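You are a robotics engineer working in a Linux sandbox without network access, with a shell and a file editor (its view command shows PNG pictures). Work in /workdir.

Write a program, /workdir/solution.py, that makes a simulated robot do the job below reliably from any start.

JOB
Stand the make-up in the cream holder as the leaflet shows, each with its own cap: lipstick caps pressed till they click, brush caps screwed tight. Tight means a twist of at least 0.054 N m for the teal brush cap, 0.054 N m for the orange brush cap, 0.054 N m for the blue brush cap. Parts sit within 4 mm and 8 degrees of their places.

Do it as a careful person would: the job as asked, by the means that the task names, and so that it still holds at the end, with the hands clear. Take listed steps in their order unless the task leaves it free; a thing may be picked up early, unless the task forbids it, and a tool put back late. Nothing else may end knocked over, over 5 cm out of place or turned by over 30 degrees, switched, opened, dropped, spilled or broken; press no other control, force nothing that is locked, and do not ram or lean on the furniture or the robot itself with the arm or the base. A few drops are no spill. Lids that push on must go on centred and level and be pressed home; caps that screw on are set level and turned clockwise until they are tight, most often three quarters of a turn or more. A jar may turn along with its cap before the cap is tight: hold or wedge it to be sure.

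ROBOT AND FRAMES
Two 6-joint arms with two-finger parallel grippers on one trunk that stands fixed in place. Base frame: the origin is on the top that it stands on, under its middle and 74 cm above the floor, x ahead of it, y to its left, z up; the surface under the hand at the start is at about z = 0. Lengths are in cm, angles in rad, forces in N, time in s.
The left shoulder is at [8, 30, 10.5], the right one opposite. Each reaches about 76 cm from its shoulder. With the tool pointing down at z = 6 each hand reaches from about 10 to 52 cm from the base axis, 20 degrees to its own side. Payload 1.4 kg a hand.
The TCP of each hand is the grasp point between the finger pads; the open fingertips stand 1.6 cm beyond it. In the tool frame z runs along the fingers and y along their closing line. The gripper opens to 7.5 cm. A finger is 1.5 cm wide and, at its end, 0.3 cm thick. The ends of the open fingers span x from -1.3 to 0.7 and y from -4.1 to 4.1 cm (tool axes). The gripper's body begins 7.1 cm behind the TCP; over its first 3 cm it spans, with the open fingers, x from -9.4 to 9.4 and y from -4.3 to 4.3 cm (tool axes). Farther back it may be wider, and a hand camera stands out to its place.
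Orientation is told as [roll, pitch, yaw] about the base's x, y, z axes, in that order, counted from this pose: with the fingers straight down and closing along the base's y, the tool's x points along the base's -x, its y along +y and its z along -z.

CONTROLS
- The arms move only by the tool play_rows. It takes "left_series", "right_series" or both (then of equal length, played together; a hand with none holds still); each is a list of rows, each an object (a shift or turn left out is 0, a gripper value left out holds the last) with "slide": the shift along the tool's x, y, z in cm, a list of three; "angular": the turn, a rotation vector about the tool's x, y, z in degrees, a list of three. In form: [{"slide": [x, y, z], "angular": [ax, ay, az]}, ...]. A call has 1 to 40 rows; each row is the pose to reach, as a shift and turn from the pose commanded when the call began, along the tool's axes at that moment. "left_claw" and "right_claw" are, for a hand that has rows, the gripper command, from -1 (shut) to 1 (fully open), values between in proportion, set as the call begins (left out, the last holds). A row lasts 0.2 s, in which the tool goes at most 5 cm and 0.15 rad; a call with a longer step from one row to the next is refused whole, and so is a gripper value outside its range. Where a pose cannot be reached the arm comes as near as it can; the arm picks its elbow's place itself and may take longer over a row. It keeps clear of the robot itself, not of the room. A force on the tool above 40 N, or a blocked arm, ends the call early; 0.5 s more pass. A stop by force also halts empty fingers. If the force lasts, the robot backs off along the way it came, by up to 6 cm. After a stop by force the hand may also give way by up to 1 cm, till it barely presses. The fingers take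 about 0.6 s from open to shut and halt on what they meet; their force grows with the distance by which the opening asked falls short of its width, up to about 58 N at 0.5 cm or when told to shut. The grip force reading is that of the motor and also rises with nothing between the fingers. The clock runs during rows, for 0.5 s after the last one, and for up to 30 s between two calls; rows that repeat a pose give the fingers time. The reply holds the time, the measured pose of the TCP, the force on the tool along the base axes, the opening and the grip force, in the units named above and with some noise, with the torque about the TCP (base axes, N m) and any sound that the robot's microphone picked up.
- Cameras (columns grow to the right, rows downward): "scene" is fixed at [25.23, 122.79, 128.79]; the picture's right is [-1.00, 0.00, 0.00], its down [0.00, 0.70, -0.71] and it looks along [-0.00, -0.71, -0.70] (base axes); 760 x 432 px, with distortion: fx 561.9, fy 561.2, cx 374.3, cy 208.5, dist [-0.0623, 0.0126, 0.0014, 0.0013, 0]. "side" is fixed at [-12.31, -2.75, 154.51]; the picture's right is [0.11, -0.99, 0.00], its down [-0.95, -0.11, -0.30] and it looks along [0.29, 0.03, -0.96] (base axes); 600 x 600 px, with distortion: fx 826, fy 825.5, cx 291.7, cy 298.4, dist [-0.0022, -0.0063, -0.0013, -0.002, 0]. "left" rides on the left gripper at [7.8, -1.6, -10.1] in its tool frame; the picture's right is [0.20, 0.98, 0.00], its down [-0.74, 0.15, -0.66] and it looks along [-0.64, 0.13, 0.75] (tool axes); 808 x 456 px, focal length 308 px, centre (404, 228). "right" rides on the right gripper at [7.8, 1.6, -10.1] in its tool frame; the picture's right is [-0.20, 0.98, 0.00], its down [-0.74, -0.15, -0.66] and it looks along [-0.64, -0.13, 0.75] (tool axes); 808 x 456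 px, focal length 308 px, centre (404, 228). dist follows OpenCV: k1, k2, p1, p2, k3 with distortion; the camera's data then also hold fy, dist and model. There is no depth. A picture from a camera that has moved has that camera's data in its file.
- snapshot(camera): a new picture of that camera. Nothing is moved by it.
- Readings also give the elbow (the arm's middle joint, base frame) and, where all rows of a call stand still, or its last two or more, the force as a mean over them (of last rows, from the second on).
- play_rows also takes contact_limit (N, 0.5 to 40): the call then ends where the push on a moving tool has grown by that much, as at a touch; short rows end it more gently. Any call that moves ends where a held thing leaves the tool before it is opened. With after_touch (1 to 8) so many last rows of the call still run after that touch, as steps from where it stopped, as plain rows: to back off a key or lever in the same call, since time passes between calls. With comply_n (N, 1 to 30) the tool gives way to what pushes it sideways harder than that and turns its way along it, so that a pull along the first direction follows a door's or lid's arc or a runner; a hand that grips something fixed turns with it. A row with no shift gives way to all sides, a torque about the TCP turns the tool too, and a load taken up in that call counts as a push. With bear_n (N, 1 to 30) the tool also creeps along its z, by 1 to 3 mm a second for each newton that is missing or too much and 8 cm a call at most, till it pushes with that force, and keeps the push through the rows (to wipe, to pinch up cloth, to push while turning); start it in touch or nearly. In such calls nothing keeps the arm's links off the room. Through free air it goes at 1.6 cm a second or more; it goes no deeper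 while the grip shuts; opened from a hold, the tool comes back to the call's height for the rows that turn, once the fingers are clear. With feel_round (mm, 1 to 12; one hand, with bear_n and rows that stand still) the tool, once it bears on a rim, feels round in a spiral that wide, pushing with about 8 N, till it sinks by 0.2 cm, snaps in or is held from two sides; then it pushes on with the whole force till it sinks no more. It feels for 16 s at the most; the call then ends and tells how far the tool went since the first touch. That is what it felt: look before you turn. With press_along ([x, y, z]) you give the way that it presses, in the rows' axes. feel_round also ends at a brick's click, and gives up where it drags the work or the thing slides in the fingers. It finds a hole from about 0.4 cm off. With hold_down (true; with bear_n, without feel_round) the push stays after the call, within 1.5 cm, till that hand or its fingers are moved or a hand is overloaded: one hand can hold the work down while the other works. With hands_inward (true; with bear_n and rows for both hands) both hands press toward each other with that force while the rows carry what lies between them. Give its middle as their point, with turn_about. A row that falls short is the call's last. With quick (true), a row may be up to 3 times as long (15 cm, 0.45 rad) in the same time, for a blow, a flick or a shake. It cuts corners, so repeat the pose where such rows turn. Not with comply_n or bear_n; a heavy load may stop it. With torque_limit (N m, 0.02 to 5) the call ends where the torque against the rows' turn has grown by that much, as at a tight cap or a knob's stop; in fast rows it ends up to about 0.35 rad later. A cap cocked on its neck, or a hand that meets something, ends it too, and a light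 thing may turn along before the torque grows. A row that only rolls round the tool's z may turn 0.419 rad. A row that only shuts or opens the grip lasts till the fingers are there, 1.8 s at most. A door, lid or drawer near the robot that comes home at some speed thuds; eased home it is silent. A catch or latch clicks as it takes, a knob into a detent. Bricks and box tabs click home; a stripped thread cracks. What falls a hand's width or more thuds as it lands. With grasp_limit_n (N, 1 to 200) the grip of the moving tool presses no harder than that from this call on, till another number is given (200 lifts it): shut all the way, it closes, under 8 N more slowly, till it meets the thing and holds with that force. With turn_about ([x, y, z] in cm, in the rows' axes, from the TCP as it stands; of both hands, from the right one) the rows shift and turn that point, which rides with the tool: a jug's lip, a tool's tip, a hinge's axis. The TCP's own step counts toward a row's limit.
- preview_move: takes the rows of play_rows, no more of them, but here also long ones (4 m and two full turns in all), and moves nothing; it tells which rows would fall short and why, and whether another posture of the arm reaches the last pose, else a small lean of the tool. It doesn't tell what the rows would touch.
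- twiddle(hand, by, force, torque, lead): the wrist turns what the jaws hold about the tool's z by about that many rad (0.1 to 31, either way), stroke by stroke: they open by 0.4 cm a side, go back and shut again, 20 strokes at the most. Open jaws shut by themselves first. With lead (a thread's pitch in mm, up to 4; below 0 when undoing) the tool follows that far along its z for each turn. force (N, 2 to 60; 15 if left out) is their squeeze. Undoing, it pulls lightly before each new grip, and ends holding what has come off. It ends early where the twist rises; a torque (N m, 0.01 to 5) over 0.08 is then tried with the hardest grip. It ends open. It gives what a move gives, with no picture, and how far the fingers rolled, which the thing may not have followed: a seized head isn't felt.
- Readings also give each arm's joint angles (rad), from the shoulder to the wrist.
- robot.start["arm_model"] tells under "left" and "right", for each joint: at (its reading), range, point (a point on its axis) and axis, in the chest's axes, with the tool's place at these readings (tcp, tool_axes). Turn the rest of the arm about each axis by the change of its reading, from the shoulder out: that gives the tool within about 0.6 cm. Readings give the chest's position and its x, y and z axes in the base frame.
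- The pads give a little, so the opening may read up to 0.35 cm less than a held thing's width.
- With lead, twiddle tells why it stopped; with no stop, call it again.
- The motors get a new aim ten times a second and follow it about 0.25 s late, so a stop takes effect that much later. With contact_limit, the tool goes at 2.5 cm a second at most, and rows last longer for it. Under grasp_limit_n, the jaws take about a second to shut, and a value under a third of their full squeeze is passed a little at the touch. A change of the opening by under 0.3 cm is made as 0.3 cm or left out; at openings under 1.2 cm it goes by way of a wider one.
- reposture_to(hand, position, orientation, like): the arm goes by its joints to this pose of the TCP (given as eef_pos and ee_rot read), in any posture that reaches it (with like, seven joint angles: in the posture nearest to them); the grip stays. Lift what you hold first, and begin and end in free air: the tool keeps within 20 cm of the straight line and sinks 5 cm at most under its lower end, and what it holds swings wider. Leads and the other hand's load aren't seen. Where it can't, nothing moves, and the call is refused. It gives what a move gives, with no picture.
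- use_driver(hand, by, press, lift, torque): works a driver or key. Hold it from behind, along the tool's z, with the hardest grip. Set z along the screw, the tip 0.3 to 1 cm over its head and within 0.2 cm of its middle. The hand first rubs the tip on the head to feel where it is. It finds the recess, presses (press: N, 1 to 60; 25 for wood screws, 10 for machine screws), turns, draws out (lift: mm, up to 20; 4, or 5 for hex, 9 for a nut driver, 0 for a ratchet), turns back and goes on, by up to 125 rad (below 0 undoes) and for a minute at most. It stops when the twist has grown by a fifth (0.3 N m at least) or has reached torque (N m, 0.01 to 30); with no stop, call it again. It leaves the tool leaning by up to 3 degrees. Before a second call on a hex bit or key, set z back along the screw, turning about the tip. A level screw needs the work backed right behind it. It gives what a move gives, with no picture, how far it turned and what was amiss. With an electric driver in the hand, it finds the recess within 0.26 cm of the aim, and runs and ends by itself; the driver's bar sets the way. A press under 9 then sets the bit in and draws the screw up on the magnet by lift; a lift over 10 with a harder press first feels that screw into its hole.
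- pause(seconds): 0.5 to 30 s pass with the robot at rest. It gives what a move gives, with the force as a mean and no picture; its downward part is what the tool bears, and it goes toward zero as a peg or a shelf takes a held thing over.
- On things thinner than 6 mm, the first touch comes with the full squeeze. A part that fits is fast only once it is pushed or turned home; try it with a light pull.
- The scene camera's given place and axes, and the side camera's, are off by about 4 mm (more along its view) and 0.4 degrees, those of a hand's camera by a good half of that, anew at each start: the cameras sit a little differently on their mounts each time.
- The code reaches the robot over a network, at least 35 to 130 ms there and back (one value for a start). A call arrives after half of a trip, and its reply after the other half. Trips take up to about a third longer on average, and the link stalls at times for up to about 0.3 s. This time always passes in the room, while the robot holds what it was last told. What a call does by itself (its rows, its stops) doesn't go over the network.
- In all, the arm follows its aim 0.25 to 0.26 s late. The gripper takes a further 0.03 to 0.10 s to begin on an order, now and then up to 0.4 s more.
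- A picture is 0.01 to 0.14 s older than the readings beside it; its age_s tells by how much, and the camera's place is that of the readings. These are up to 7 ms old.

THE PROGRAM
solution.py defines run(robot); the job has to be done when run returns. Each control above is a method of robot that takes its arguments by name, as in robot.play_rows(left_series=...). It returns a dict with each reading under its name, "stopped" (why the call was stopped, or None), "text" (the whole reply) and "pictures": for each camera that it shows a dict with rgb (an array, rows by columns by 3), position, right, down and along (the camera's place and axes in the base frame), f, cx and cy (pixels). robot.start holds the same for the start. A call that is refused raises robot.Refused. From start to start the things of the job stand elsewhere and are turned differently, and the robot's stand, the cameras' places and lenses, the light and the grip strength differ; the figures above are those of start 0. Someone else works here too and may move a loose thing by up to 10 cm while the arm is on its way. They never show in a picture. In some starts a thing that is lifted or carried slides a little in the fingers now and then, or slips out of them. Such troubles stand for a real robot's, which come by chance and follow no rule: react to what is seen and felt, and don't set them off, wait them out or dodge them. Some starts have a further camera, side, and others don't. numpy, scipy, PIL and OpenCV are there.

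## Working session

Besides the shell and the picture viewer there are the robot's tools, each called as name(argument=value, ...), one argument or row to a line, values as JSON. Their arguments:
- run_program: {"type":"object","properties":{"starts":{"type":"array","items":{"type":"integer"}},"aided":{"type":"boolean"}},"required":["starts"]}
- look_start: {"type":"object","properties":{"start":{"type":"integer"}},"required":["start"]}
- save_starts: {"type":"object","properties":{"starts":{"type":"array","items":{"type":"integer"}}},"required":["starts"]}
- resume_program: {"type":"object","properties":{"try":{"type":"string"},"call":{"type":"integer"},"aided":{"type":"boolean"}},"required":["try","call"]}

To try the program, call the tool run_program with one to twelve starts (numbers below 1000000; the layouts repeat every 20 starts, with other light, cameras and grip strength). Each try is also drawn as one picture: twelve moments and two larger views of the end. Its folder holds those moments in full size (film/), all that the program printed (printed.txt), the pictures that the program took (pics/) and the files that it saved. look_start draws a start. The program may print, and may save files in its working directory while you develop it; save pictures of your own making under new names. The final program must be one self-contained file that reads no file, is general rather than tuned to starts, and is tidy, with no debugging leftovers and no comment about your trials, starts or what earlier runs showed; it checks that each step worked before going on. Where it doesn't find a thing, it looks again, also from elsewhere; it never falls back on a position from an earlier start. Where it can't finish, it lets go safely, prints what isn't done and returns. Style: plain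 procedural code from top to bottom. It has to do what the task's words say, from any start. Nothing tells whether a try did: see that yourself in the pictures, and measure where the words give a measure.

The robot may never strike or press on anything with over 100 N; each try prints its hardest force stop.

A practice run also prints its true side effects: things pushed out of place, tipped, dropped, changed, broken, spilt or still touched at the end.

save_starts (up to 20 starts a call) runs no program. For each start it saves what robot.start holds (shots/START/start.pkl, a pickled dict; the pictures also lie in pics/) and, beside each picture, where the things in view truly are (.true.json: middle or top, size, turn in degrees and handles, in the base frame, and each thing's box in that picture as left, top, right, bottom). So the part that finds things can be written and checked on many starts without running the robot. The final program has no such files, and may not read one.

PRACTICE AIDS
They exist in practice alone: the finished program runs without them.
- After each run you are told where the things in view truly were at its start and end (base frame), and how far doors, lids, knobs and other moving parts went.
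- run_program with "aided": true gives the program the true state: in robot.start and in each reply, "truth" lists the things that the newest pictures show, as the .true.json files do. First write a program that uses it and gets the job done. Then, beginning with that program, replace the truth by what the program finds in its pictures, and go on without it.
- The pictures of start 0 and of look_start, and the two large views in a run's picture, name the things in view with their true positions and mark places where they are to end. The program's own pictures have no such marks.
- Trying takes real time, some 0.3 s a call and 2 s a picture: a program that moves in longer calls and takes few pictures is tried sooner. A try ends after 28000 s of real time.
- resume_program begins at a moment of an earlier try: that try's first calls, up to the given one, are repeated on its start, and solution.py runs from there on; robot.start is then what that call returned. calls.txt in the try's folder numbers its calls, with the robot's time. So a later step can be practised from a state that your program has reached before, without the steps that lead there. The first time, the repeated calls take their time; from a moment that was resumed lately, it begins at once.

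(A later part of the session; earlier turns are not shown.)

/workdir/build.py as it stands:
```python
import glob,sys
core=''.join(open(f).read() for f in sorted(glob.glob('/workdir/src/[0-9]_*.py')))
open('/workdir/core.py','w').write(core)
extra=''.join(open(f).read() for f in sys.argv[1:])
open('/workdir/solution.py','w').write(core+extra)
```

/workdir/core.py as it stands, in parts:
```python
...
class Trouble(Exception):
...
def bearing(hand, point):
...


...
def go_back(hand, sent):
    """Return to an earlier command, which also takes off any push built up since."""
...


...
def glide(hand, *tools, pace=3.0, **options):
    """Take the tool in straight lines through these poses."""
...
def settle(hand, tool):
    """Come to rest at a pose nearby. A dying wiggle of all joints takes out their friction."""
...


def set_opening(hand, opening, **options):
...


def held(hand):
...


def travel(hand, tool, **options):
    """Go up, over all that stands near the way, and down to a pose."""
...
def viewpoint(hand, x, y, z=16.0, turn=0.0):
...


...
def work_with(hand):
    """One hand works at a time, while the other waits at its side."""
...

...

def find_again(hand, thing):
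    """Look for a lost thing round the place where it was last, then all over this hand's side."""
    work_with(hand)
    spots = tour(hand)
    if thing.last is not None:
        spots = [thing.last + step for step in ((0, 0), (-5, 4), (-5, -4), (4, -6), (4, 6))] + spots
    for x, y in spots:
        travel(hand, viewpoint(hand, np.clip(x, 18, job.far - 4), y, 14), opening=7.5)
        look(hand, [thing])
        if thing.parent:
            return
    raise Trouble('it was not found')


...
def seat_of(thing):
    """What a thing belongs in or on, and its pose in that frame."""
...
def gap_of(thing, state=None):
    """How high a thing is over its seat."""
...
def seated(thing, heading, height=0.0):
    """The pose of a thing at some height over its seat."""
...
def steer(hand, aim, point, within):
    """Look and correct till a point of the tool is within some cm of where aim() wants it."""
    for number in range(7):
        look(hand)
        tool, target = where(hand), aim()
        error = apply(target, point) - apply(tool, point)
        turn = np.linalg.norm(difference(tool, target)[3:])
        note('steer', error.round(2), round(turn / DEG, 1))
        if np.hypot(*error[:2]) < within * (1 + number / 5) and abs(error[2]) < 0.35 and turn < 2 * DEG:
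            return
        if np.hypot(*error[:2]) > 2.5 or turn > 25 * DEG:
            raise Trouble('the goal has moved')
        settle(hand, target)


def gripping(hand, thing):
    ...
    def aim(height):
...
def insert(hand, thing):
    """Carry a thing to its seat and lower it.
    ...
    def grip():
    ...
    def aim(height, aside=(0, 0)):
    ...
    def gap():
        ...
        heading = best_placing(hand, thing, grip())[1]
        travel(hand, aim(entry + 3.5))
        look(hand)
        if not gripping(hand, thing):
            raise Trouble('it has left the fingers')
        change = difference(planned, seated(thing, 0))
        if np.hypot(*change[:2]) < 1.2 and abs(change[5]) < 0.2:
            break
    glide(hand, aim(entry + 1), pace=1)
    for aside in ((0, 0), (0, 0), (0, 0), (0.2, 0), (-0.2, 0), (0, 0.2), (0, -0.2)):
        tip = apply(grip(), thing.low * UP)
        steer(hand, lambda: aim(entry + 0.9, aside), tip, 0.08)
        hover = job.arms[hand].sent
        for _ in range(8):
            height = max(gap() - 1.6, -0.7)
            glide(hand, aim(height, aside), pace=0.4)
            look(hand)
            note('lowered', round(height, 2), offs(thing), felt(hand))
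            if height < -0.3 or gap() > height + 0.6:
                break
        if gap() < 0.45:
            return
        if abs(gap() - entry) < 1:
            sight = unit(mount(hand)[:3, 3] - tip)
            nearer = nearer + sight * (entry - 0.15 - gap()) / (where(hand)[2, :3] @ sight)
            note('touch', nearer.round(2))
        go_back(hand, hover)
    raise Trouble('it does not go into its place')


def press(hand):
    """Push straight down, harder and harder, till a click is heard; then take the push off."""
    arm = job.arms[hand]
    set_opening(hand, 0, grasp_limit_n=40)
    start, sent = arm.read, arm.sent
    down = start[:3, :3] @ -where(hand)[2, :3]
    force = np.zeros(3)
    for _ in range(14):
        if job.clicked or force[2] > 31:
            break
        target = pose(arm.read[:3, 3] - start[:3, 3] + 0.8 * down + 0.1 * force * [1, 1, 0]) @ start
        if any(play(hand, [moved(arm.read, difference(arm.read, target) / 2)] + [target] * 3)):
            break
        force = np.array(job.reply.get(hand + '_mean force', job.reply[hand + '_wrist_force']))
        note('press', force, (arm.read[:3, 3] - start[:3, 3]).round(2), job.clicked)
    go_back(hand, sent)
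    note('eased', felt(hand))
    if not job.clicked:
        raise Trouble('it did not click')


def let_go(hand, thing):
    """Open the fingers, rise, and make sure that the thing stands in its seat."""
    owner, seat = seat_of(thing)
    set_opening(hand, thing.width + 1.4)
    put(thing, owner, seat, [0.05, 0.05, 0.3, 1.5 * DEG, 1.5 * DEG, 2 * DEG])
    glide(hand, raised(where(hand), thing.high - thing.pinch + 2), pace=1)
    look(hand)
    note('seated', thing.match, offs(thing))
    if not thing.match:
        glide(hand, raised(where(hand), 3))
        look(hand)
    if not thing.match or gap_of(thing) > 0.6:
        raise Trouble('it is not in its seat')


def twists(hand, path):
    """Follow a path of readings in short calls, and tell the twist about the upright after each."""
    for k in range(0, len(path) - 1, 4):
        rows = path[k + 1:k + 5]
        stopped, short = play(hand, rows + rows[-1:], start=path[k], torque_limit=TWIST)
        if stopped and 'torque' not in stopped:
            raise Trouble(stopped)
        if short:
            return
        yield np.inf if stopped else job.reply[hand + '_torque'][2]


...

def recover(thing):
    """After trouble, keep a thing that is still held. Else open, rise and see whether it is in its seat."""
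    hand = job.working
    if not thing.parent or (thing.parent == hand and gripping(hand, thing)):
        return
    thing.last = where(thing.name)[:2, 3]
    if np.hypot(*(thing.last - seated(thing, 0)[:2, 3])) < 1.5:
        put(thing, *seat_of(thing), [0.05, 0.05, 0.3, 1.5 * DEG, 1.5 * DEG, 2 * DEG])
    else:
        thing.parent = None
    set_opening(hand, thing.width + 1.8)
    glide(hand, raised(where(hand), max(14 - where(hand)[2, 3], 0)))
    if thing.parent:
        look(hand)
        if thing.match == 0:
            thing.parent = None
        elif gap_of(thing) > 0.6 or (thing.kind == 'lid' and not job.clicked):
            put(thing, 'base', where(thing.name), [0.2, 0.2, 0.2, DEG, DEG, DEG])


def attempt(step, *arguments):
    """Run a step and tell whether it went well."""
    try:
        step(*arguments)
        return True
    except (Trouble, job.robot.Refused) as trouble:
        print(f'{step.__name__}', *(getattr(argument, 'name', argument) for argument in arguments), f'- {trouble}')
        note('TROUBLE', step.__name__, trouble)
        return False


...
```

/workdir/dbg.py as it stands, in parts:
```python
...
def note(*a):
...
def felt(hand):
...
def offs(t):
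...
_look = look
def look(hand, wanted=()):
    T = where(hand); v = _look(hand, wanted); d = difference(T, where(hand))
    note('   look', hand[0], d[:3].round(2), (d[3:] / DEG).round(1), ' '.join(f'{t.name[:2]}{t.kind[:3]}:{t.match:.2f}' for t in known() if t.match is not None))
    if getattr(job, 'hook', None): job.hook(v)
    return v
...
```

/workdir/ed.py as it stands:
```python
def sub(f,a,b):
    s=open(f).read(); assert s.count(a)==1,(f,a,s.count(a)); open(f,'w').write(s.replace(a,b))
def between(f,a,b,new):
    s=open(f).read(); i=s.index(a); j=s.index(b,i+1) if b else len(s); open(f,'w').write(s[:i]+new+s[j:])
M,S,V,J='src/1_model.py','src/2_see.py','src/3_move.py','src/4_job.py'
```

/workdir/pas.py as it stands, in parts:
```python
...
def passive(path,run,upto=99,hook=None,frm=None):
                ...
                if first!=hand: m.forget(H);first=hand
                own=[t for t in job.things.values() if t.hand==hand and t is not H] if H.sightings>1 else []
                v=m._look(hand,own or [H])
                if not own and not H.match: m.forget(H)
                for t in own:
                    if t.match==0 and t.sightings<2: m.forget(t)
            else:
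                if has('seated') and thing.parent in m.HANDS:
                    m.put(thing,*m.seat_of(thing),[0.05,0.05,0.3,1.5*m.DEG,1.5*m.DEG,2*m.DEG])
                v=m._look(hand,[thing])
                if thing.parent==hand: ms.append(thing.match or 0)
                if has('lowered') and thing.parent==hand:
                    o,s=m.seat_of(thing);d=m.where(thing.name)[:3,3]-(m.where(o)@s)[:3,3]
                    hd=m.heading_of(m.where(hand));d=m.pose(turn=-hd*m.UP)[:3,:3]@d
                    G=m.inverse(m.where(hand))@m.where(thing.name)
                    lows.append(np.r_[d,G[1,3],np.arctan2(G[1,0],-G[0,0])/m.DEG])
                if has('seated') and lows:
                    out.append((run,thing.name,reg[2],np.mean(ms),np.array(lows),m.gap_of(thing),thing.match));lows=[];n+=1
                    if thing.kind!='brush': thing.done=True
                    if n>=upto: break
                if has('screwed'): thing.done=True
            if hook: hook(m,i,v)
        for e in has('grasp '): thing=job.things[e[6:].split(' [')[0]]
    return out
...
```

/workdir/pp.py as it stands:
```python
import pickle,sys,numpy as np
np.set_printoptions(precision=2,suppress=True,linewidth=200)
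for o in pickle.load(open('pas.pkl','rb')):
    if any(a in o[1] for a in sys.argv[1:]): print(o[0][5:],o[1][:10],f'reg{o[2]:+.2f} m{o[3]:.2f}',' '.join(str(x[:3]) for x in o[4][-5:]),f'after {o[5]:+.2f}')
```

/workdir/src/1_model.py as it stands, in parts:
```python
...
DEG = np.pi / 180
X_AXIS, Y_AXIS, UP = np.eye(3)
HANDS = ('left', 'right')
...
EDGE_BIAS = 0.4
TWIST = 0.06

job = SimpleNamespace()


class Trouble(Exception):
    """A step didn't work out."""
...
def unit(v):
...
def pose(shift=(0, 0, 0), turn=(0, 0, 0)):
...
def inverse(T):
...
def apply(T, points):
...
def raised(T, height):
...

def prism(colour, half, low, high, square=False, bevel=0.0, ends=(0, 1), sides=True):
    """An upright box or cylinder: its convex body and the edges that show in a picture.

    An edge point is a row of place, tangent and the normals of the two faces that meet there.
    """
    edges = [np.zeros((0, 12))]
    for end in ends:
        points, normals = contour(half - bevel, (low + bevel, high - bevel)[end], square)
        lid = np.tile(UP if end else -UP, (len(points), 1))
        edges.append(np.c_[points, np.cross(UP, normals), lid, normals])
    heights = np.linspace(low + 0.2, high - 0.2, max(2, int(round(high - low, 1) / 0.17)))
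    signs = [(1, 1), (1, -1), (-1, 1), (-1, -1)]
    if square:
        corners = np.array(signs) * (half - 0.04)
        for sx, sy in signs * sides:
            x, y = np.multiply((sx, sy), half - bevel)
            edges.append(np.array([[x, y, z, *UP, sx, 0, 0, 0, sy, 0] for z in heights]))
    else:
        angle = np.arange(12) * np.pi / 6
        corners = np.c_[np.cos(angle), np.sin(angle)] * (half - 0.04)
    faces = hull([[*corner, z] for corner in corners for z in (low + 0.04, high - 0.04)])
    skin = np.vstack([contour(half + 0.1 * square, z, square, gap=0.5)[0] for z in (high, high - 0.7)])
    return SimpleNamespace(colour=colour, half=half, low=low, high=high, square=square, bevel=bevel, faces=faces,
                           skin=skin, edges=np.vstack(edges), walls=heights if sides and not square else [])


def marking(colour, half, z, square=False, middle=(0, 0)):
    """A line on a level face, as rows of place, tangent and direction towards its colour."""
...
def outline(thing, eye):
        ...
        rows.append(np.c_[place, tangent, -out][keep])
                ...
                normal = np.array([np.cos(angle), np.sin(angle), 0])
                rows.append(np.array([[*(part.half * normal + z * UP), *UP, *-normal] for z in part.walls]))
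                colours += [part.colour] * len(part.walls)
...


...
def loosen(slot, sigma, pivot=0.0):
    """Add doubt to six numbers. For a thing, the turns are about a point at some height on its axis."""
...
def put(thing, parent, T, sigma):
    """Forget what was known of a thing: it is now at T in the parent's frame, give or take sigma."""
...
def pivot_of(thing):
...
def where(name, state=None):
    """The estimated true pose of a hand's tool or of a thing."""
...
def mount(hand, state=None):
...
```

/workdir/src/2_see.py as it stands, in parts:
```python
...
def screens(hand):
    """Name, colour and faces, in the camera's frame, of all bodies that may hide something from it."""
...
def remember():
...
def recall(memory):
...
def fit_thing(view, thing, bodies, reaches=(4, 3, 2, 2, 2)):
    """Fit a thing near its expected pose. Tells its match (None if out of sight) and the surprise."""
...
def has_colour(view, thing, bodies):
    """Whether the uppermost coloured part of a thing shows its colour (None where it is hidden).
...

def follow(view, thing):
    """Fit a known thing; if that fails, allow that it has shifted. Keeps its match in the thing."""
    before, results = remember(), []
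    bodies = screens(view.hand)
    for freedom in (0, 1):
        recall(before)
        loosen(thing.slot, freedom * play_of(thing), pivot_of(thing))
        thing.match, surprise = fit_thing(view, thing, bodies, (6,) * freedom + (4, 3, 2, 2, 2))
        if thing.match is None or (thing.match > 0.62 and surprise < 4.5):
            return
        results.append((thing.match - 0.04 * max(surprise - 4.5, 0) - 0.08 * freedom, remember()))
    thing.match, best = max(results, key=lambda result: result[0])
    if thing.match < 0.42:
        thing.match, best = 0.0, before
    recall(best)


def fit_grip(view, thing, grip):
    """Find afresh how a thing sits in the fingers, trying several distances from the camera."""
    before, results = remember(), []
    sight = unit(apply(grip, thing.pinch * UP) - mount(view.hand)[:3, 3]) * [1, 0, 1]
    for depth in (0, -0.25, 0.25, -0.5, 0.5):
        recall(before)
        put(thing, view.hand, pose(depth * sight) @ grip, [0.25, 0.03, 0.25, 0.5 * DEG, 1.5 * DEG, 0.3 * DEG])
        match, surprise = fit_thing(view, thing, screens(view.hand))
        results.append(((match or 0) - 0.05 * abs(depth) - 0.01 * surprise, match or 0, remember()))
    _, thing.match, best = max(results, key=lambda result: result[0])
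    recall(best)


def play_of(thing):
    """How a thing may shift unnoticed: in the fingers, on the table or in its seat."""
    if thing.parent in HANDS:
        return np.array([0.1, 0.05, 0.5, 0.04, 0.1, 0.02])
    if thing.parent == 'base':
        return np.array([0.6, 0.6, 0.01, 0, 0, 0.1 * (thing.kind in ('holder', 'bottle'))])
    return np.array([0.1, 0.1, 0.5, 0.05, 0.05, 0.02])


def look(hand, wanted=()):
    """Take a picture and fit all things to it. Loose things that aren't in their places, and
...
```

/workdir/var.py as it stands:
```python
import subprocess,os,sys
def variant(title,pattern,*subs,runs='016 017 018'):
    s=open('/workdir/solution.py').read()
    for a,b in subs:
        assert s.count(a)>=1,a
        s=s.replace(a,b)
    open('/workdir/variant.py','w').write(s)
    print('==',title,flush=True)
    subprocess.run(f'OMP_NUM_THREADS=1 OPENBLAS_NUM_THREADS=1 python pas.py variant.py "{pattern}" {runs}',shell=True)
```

```bash
cd /workdir && python - <<'E'
from ed import *
between(S,"def follow(view, thing):","def look(hand","""def follow(view, thing):
    \"\"\"Fit a known thing; if that fails, allow that it has shifted. Keeps its match in the thing.\"\"\"
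    before, results = remember(), []
    bodies, is_held = screens(view.hand), thing.parent == view.hand
    for freedom in (0, 1):
        recall(before)
        if freedom and thing.parent in job.things:
            put(thing, *seat_of(thing), play_of(thing))
        else:
            loosen(thing.slot, freedom * play_of(thing), pivot_of(thing))
        thing.match, surprise = fit_thing(view, thing, bodies, (6,) * freedom + (4, 3, 2, 2, 2))
        if thing.match is None or (thing.match > (0.76 if is_held else 0.62) and surprise < 4.5):
            return
        results.append((thing.match - 0.04 * max(surprise - 4.5, 0) - 0.08 * freedom, remember()))
    if is_held:
        recall(before)
        fit_grip(view, thing, inverse(where(view.hand)) @ where(thing.name))
        results.append((thing.match - 0.08, remember()))
    thing.match, best = max(results, key=lambda result: result[0])
    if thing.match < 0.42:
        thing.match, best = 0.0, before
    recall(best)


def fit_grip(view, thing, grip):
    \"\"\"Find afresh how a thing sits in the fingers, trying several distances from the camera and leans.\"\"\"
    before, results = remember(), []
    bodies, pinch = screens(view.hand), apply(grip, thing.pinch * UP)
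    sight = unit(pinch - mount(view.hand)[:3, 3]) * [1, 0, 1]
    for depth in (0, -0.3, 0.3, -0.6, 0.6):
        for lean in (0, -3 * DEG, 3 * DEG):
            recall(before)
            put(thing, view.hand, pose(pinch + depth * sight, lean * Y_AXIS) @ pose(-pinch) @ grip,
                [0.25, 0.03, 0.25, 0.5 * DEG, 1.5 * DEG, 0.3 * DEG])
            match, surprise = fit_thing(view, thing, bodies)
            results.append(((match or 0) - 0.05 * abs(depth) - 0.3 * abs(lean) - 0.01 * surprise, match or 0, remember()))
    _, thing.match, best = max(results, key=lambda result: result[0])
    recall(best)


def play_of(thing):
    \"\"\"How a thing may shift unnoticed: in the fingers, on the table or in its seat.\"\"\"
    if thing.parent in HANDS:
        return np.array([0.1, 0.03, 0.5, 0.02, 0.1, 0.01])
    if thing.parent == 'base':
        return np.array([0.6, 0.6, 0.01, 0, 0, 0.1 * (thing.kind in ('holder', 'bottle'))])
    return np.array([0.06, 0.06, 0.05 if thing.done and thing.parent == 'holder' else 0.4, 0.03, 0.03, 0.03])


""")
E
python build.py dbg.py; python - <<'E'
import sys;sys.path.insert(0,'/workdir')
from var import *
os.chdir('/workdir');variant('multi','orange')
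E
python pp.py "orange br" | cut -c1-150
```

```text
== multi
orange bottle        n18 match 0.84 reg -0.13~0.09 final [ 0.02 -0.02 -0.   -0.01 -0.11] mad [0.09 0.05 0.12] sd [0.09 0.04 0.26] x -0.07 0.25
orange brush cap     n18 match 0.97 reg -0.17~0.13 final [-0.05  0.03  0.04  0.    0.  ] mad [0.07 0.03 0.06] sd [0.15 0.03 0.09] x -0.45 0.19
016_start1 orange bru reg+0.02 m0.99 [-0.17  0.1   4.19] [-0.1   0.11  2.52] [-0.21  0.13  0.93] [-0.08  0.01  0.04] after -0.01
016_start2 orange bru reg-0.14 m1.00 [0.02 0.04 4.03] [-0.07  0.04  2.52] [0.06 0.05 1.22] [-0.09  0.05  0.06] after -0.01
016_start7 orange bru reg-0.07 m0.95 [0.   0.11 3.99] [-0.02 -0.06  2.36] [-0.04 -0.05  0.85] [-0.01 -0.   -0.1 ] after -0.06
017_start10 orange bru reg+0.12 m0.99 [0.03 0.07 3.67] [0.06 0.08 2.04] [0.19 0.04 0.86] [ 0.    0.01 -0.03] after -0.07
017_start3 orange bru reg-0.20 m1.00 [-0.08  0.06  4.31] [-0.12  0.06  2.54] [0.09 0.06 1.1 ] [-0.03  0.05  0.04] after -0.01
017_start4 orange bru reg-0.13 m0.99 [-0.18  0.1   4.19] [-0.11  0.06  2.47] [-0.11  0.07  0.99] [-0.04  0.05  0.02] after -0.09
017_start5 orange bru reg-0.24 m0.95 [-0.06  0.04  4.07] [-0.03  0.03  2.61] [-0.01  0.    1.07] [-0.04  0.05  0.01] after -0.09
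017_start6 orange bru reg-0.27 m0.96 [0.02 0.1  4.35] [-0.03 -0.04  2.68] [-0.15 -0.04  1.12] [0.11 0.01 0.09] after -0.13
017_start9 orange bru reg-0.34 m0.98 [0.02 0.   0.76] [-0.02 -0.    4.32] [0.01 0.   2.72] [-0.11  0.02  0.92] [-0.12  0.04  0.28] after -0.03
018_start11 orange bru reg-0.22 m0.99 [-0.13  0.09  4.15] [0.02 0.08 2.63] [-0.03  0.03  0.99] [-0.45  0.12  0.04] after -0.58
018_start12 orange bru reg-0.12 m0.99 [-0.01  0.04  4.17] [-0.11  0.04  2.5 ] [0.08 0.03 0.98] [-0.05  0.05  0.02] after -0.03
018_start13 orange bru reg-0.34 m0.78 [-0.43 -0.12  4.16] [-0.58 -0.12  2.47] [-0.35  0.02  1.17] [-0.07 -0.02  0.07] [0.19 0.01 0.06] after +0.05
018_start14 orange bru reg-0.31 m1.00 [ 0.   -0.05  4.13] [ 0.02 -0.    2.54] [-0.05 -0.    0.95] [-0.08  0.04  0.15] after +0.02
018_start15 orange bru reg+0.03 m0.98 [-0.02  0.08  4.02] [0.02 0.09 2.38] [-0.03  0.11  0.86] [-0.42  0.    0.04] after -0.60
018_start16 orange bru reg-0.25 m0.94 [-0.05  0.11  3.91] [0.01 0.12 2.35] [-0.05  0.1   0.89] [-0.14  0.05  0.14] after +0.04
018_start17 orange bru reg-0.22 m1.00 [-0.03  0.03  3.99] [ 0.   -0.14  2.39] [-0.09 -0.03  0.68] [-0.12  0.01  0.15] after -0.10
018_start18 orange bru reg-0.28 m0.98 [0.11 0.05 4.21] [-0.1  -0.01  2.37] [-0.03  0.02  0.99] [-0.03  0.01  0.15] after +0.02
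018_start8 orange bru reg-0.05 m0.95 [-0.01  0.02  4.29] [0.06 0.05 2.7 ] [0.08 0.05 1.23] [ 0.03  0.   -0.1 ] after -0.01
```

```bash
cd /workdir && python - <<'E'
from ed import *
sub(M,"TWIST = 0.06\n","""TWIST = 0.06

# How far a thing may be off its seat (shift and turn): just after its release, and once it stands there.
RELEASED = [0.05, 0.05, 0.3, 1.5 * DEG, 1.5 * DEG, 2 * DEG]
STANDING = [0.06, 0.06, 0.02, 0.3 * DEG, 0.3 * DEG, 2 * DEG]
""")
between(J,"    glide(hand, aim(entry + 1), pace=1)\n    for aside","def press(hand)","""    glide(hand, aim(entry + 1), pace=1)
    for aside in ((0, 0), (0, 0), (0, 0), (0.2, 0), (-0.2, 0), (0, 0.2), (0, -0.2)):
        tip = apply(grip(), thing.low * UP)
        steer(hand, lambda: aim(entry + 0.9, aside), tip, 0.08)
        hover = job.arms[hand].sent
        for _ in range(8):
            height = max(gap() - 1.6, -0.7)
            glide(hand, aim(height, aside), pace=0.4)
            look(hand)
            note('lowered', round(height, 2), offs(thing), felt(hand))
            if height < -0.3 or gap() > height + 0.6:
                break
        if 0.3 < gap() < 1.25:
            settle(hand, aim(-0.5))
            look(hand)
            note('lowered', -0.5, offs(thing), felt(hand), 'wiggled')
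        if not gripping(hand, thing):
            raise Trouble('it has left the fingers')
        if gap() < 1.0:
            return
        if abs(gap() - entry) < 0.8:
            sight = unit(mount(hand)[:3, 3] - tip)
            nearer = nearer + sight * (entry - 0.1 - gap()) / (where(hand)[2, :3] @ sight)
            note('touch', nearer.round(2))
        go_back(hand, hover)
    raise Trouble('it does not go into its place')


""")
between(J,"def let_go(hand, thing):","def twists","""def let_go(hand, thing):
    \"\"\"Open the fingers, rise, and make sure that the thing stands in its seat.\"\"\"
    set_opening(hand, thing.width + 1.4)
    put(thing, *seat_of(thing), RELEASED)
    glide(hand, raised(where(hand), thing.high - thing.pinch + 2), pace=1)
    look(hand)
    note('seated', thing.match, offs(thing))
    if not (thing.match and gap_of(thing) < 0.5 or in_seat(hand, thing)):
        raise Trouble('it is not in its seat')
    if thing.parent == 'holder':
        put(thing, *seat_of(thing), STANDING)


""")
sub(J,"""def find_again(hand, thing):
    \"\"\"Look for a lost thing round the place where it was last, then all over this hand's side.\"\"\"
    work_with(hand)
""","""def in_seat(hand, thing):
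    \"\"\"Look at a thing's seat from a few sides, and tell whether the thing is down in it.

    One that isn't there counts as lost, and one that is stuck higher up as loose.
    \"\"\"
    spot = seated(thing, 0)[:2, 3]
    for turn in (0, 0.8, -0.8):
        ahead = bearing(hand, spot) + turn
        travel(hand, viewpoint(hand, *(spot - 3 * np.array([np.cos(ahead), np.sin(ahead)])), 14, turn), opening=7.5)
        put(thing, *seat_of(thing), RELEASED)
        look(hand)
        note('in seat?', thing.match, offs(thing))
        if (thing.match or 0) > 0.6 and has_colour(job.view, thing, screens(hand)) is not False:
            if gap_of(thing) < 0.8:
                return True
            put(thing, 'base', where(thing.name), [0.2, 0.2, 0.2, DEG, DEG, DEG])
            return False
    thing.parent, thing.last = None, spot
    return False


def find_again(hand, thing):
    \"\"\"Look for a lost thing round the place where it was last, then all over this hand's side.\"\"\"
    work_with(hand)
""")
sub(J,"""        if thing.parent:
            return
    raise Trouble('it was not found')""","""        if thing.parent:
            return
    if not in_seat(hand, thing) and not thing.parent:
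        raise Trouble('it was not found')""")
sub(J,"""        look(hand)
        note('in seat?', thing.match, offs(thing))
        if (thing.match or 0) > 0.6 and has_colour(job.view,""","""        view = look(hand)
        note('in seat?', thing.match, offs(thing))
        if (thing.match or 0) > 0.6 and has_colour(view,""")
between(J,"def recover(thing):","def attempt","""def recover(thing):
    \"\"\"After trouble, keep a thing that is still held. Else open, rise and see whether it is in its seat.\"\"\"
    hand = job.working
    if not thing.parent or (thing.parent == hand and gripping(hand, thing)):
        return
    thing.last = where(thing.name)[:2, 3]
    thing.parent = None
    set_opening(hand, thing.width + 1.8)
    glide(hand, raised(where(hand), max(14 - where(hand)[2, 3], 0)))
    if np.hypot(*(thing.last - seated(thing, 0)[:2, 3])) < 1.5 and in_seat(hand, thing):
        if thing.kind == 'lid' and not job.clicked:
            put(thing, 'base', where(thing.name), [0.2, 0.2, 0.2, DEG, DEG, DEG])


""")
E
sed -i "s/m.put(thing,\*m.seat_of(thing),\[0.05,0.05,0.3,1.5\*m.DEG,1.5\*m.DEG,2\*m.DEG\])/m.put(thing,*m.seat_of(thing),m.RELEASED)/; s/if thing.kind!='brush': thing.done=True/if thing.kind!='brush': thing.done=True\n                    if thing.parent=='holder': m.put(thing,*m.seat_of(thing),m.STANDING)/" pas.py
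cat > v2.py <<'E'
from var import *
variant('base','lipstick.pkl')
variant('no top mark','lipstick.pkl',(", marking(colour, 0.63 if colour == 'pink' else 0.7, 5.21)]","]"))
variant('no marks','lipstick.pkl',("marks=[marking(None, 0.82, 2.6), marking(colour, 0.63 if colour == 'pink' else 0.7, 5.21)]","marks=[]"))
E
python build.py dbg.py; python v2.py; OMP_NUM_THREADS=1 python t25.py "red lipstick" 018_start12 018_start17 017_start10
```

```text
== base
pink lipstick        n18 match 0.84 reg +0.18~0.16 final [ 0.11  0.   -0.01 -0.    0.  ] mad [0.03 0.03 0.13] sd [0.08 0.03 0.1 ] x -0.01 0.29
purple lipstick      n18 match 0.84 reg +0.13~0.18 final [ 0.17  0.03 -0.07  0.01  0.  ] mad [0.07 0.03 0.09] sd [0.08 0.03 0.1 ] x 0.02 0.4
red lipstick         n18 match 0.88 reg +0.01~0.12 final [ 0.2   0.03 -0.07  0.01 -0.  ] mad [0.11 0.03 0.13] sd [0.08 0.03 0.11] x 0.05 0.33
== no top mark
pink lipstick        n18 match 0.84 reg +0.13~0.23 final [-0.   -0.01  0.1  -0.02 -0.  ] mad [0.17 0.02 0.14] sd [0.12 0.02 0.15] x -0.22 0.15
purple lipstick      n18 match 0.86 reg +0.05~0.21 final [ 0.07  0.01  0.05 -0.01 -0.  ] mad [0.14 0.02 0.12] sd [0.15 0.03 0.16] x -0.15 0.53
red lipstick         n18 match 0.84 reg +0.02~0.17 final [ 0.09  0.02 -0.04  0.   -0.  ] mad [0.09 0.04 0.11] sd [0.12 0.04 0.11] x -0.03 0.42
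== no marks
pink lipstick        n18 match 0.75 reg +0.24~0.20 final [ 0.06 -0.    0.04 -0.01 -0.  ] mad [0.16 0.02 0.13] sd [0.17 0.02 0.14] x -0.21 0.38
purple lipstick      n18 match 0.70 reg +0.18~0.22 final [ 0.14  0.03 -0.08  0.01 -0.  ] mad [0.1  0.03 0.13] sd [0.27 0.04 0.18] x -0.26 1.12
red lipstick         n18 match 0.70 reg +0.14~0.22 final [ 0.17  0.02 -0.1   0.01 -0.  ] mad [0.2  0.04 0.19] sd [0.19 0.03 0.19] x -0.1 0.57
The blue bottle has been moved.
```

View /workdir/v/a.png

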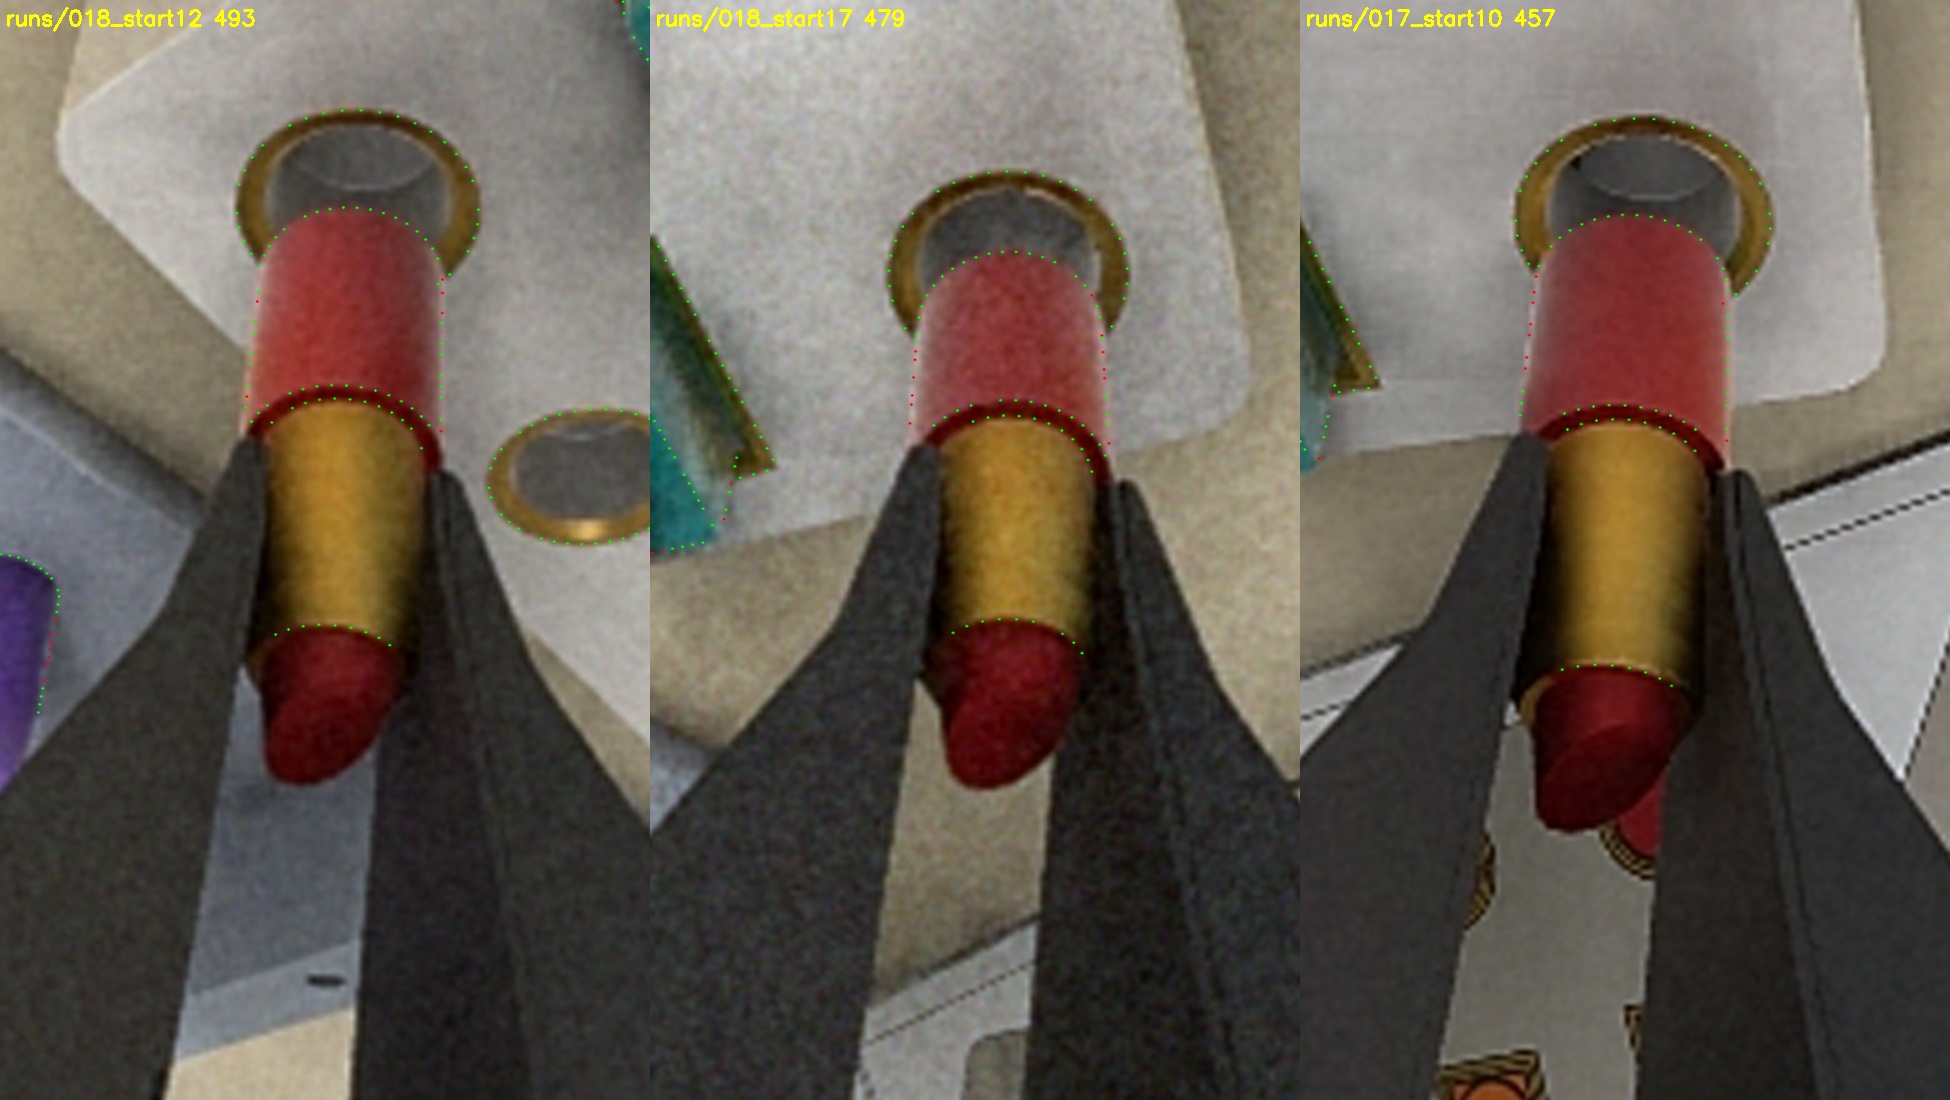

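```bash
cd /workdir && cat > v2.py <<'E'
from var import *
variant('r .97','lipstick.pkl',("prism(colour, 1.0, 0, 2.6, bevel=0.03)","prism(colour, 0.97, 0, 2.6, bevel=0.0)"))
variant('walls -.04','lipstick.pkl',("(part.half * normal + z * UP)","((part.half - 0.05) * normal + z * UP)"))
variant('mark .66/.6','lipstick.pkl',("0.63 if colour == 'pink' else 0.7,","0.6 if colour == 'pink' else 0.65,"))
E
python v2.py
```

```text
== r .97
pink lipstick        n18 match 0.82 reg +0.05~0.14 final [-0.02 -0.01  0.18 -0.01 -0.  ] mad [0.05 0.04 0.11] sd [0.07 0.05 0.1 ] x -0.07 0.17
purple lipstick      n18 match 0.82 reg +0.02~0.16 final [0.02 0.02 0.11 0.01 0.  ] mad [0.07 0.04 0.12] sd [0.14 0.04 0.2 ] x -0.35 0.28
red lipstick         n18 match 0.92 reg +0.09~0.14 final [ 0.11  0.03 -0.07  0.01 -0.  ] mad [0.08 0.04 0.11] sd [0.07 0.03 0.1 ] x -0.01 0.26
== walls -.04
pink lipstick        n18 match 0.88 reg +0.12~0.13 final [ 0.07  0.01  0.04  0.01 -0.  ] mad [0.05 0.03 0.08] sd [0.05 0.02 0.07] x 0.0 0.22
purple lipstick      n18 match 0.87 reg +0.06~0.15 final [ 0.09  0.04  0.01  0.02 -0.  ] mad [0.08 0.03 0.11] sd [0.06 0.03 0.09] x -0.01 0.21
red lipstick         n18 match 0.96 reg +0.00~0.09 final [ 0.16  0.02 -0.05  0.01 -0.  ] mad [0.05 0.03 0.06] sd [0.07 0.02 0.08] x -0.07 0.25
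== mark .66/.6
pink lipstick        n18 match 0.84 reg +0.22~0.14 final [ 0.16  0.   -0.06 -0.    0.  ] mad [0.05 0.03 0.07] sd [0.07 0.03 0.1 ] x 0.04 0.34
purple lipstick      n18 match 0.84 reg +0.19~0.14 final [ 0.19  0.04 -0.14  0.02  0.  ] mad [0.09 0.04 0.09] sd [0.1  0.03 0.13] x 0.08 0.41
red lipstick         n18 match 0.89 reg +0.14~0.20 final [ 0.34  0.05 -0.33  0.03 -0.  ] mad [0.16 0.05 0.18] sd [0.12 0.03 0.16] x 0.08 0.51
```

```bash
cd /workdir && python - <<'E'
from ed import *
sub(M,"ends=(0, 1), sides=True):","ends=(0, 1), sides=True, sheen=0.0):")
sub(M,"""two faces that meet there.
""","""two faces that meet there.
    A glossy cylinder mirrors its surroundings along its sides, and so looks narrower by its sheen.
""")
sub(M,"bevel=bevel, faces=faces,\n                           skin=skin,","bevel=bevel, sheen=sheen,\n                           faces=faces, skin=skin,")
sub(M,"rows.append(np.array([[*(part.half * normal + z * UP), *UP, *-normal] for z in part.walls]))","side = (part.half - part.sheen) * normal\n                rows.append(np.array([[*(side + z * UP), *UP, *-normal] for z in part.walls]))")
sub(M,"prism(colour, 1.0, 0, 2.6, bevel=0.03)","prism(colour, 1.0, 0, 2.6, bevel=0.03, sheen=0.05)")
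sub(M,"0.63 if colour == 'pink' else 0.7,","0.65 if colour == 'pink' else 0.72,")
E
python build.py dbg.py; python - <<'E'
import sys;sys.path.insert(0,'/workdir')
from var import *
os.chdir('/workdir');variant('new','lipstick.pkl')
E
```

```text
== new
pink lipstick        n18 match 0.84 reg +0.13~0.10 final [ 0.05  0.01  0.05  0.   -0.  ] mad [0.04 0.02 0.05] sd [0.05 0.02 0.06] x -0.07 0.15
purple lipstick      n18 match 0.88 reg +0.03~0.15 final [ 0.07  0.03  0.04  0.01 -0.  ] mad [0.04 0.03 0.03] sd [0.06 0.03 0.07] x -0.03 0.2
red lipstick         n18 match 0.96 reg -0.00~0.08 final [ 0.12  0.03 -0.02  0.01 -0.  ] mad [0.05 0.03 0.04] sd [0.05 0.02 0.06] x 0.03 0.2
```

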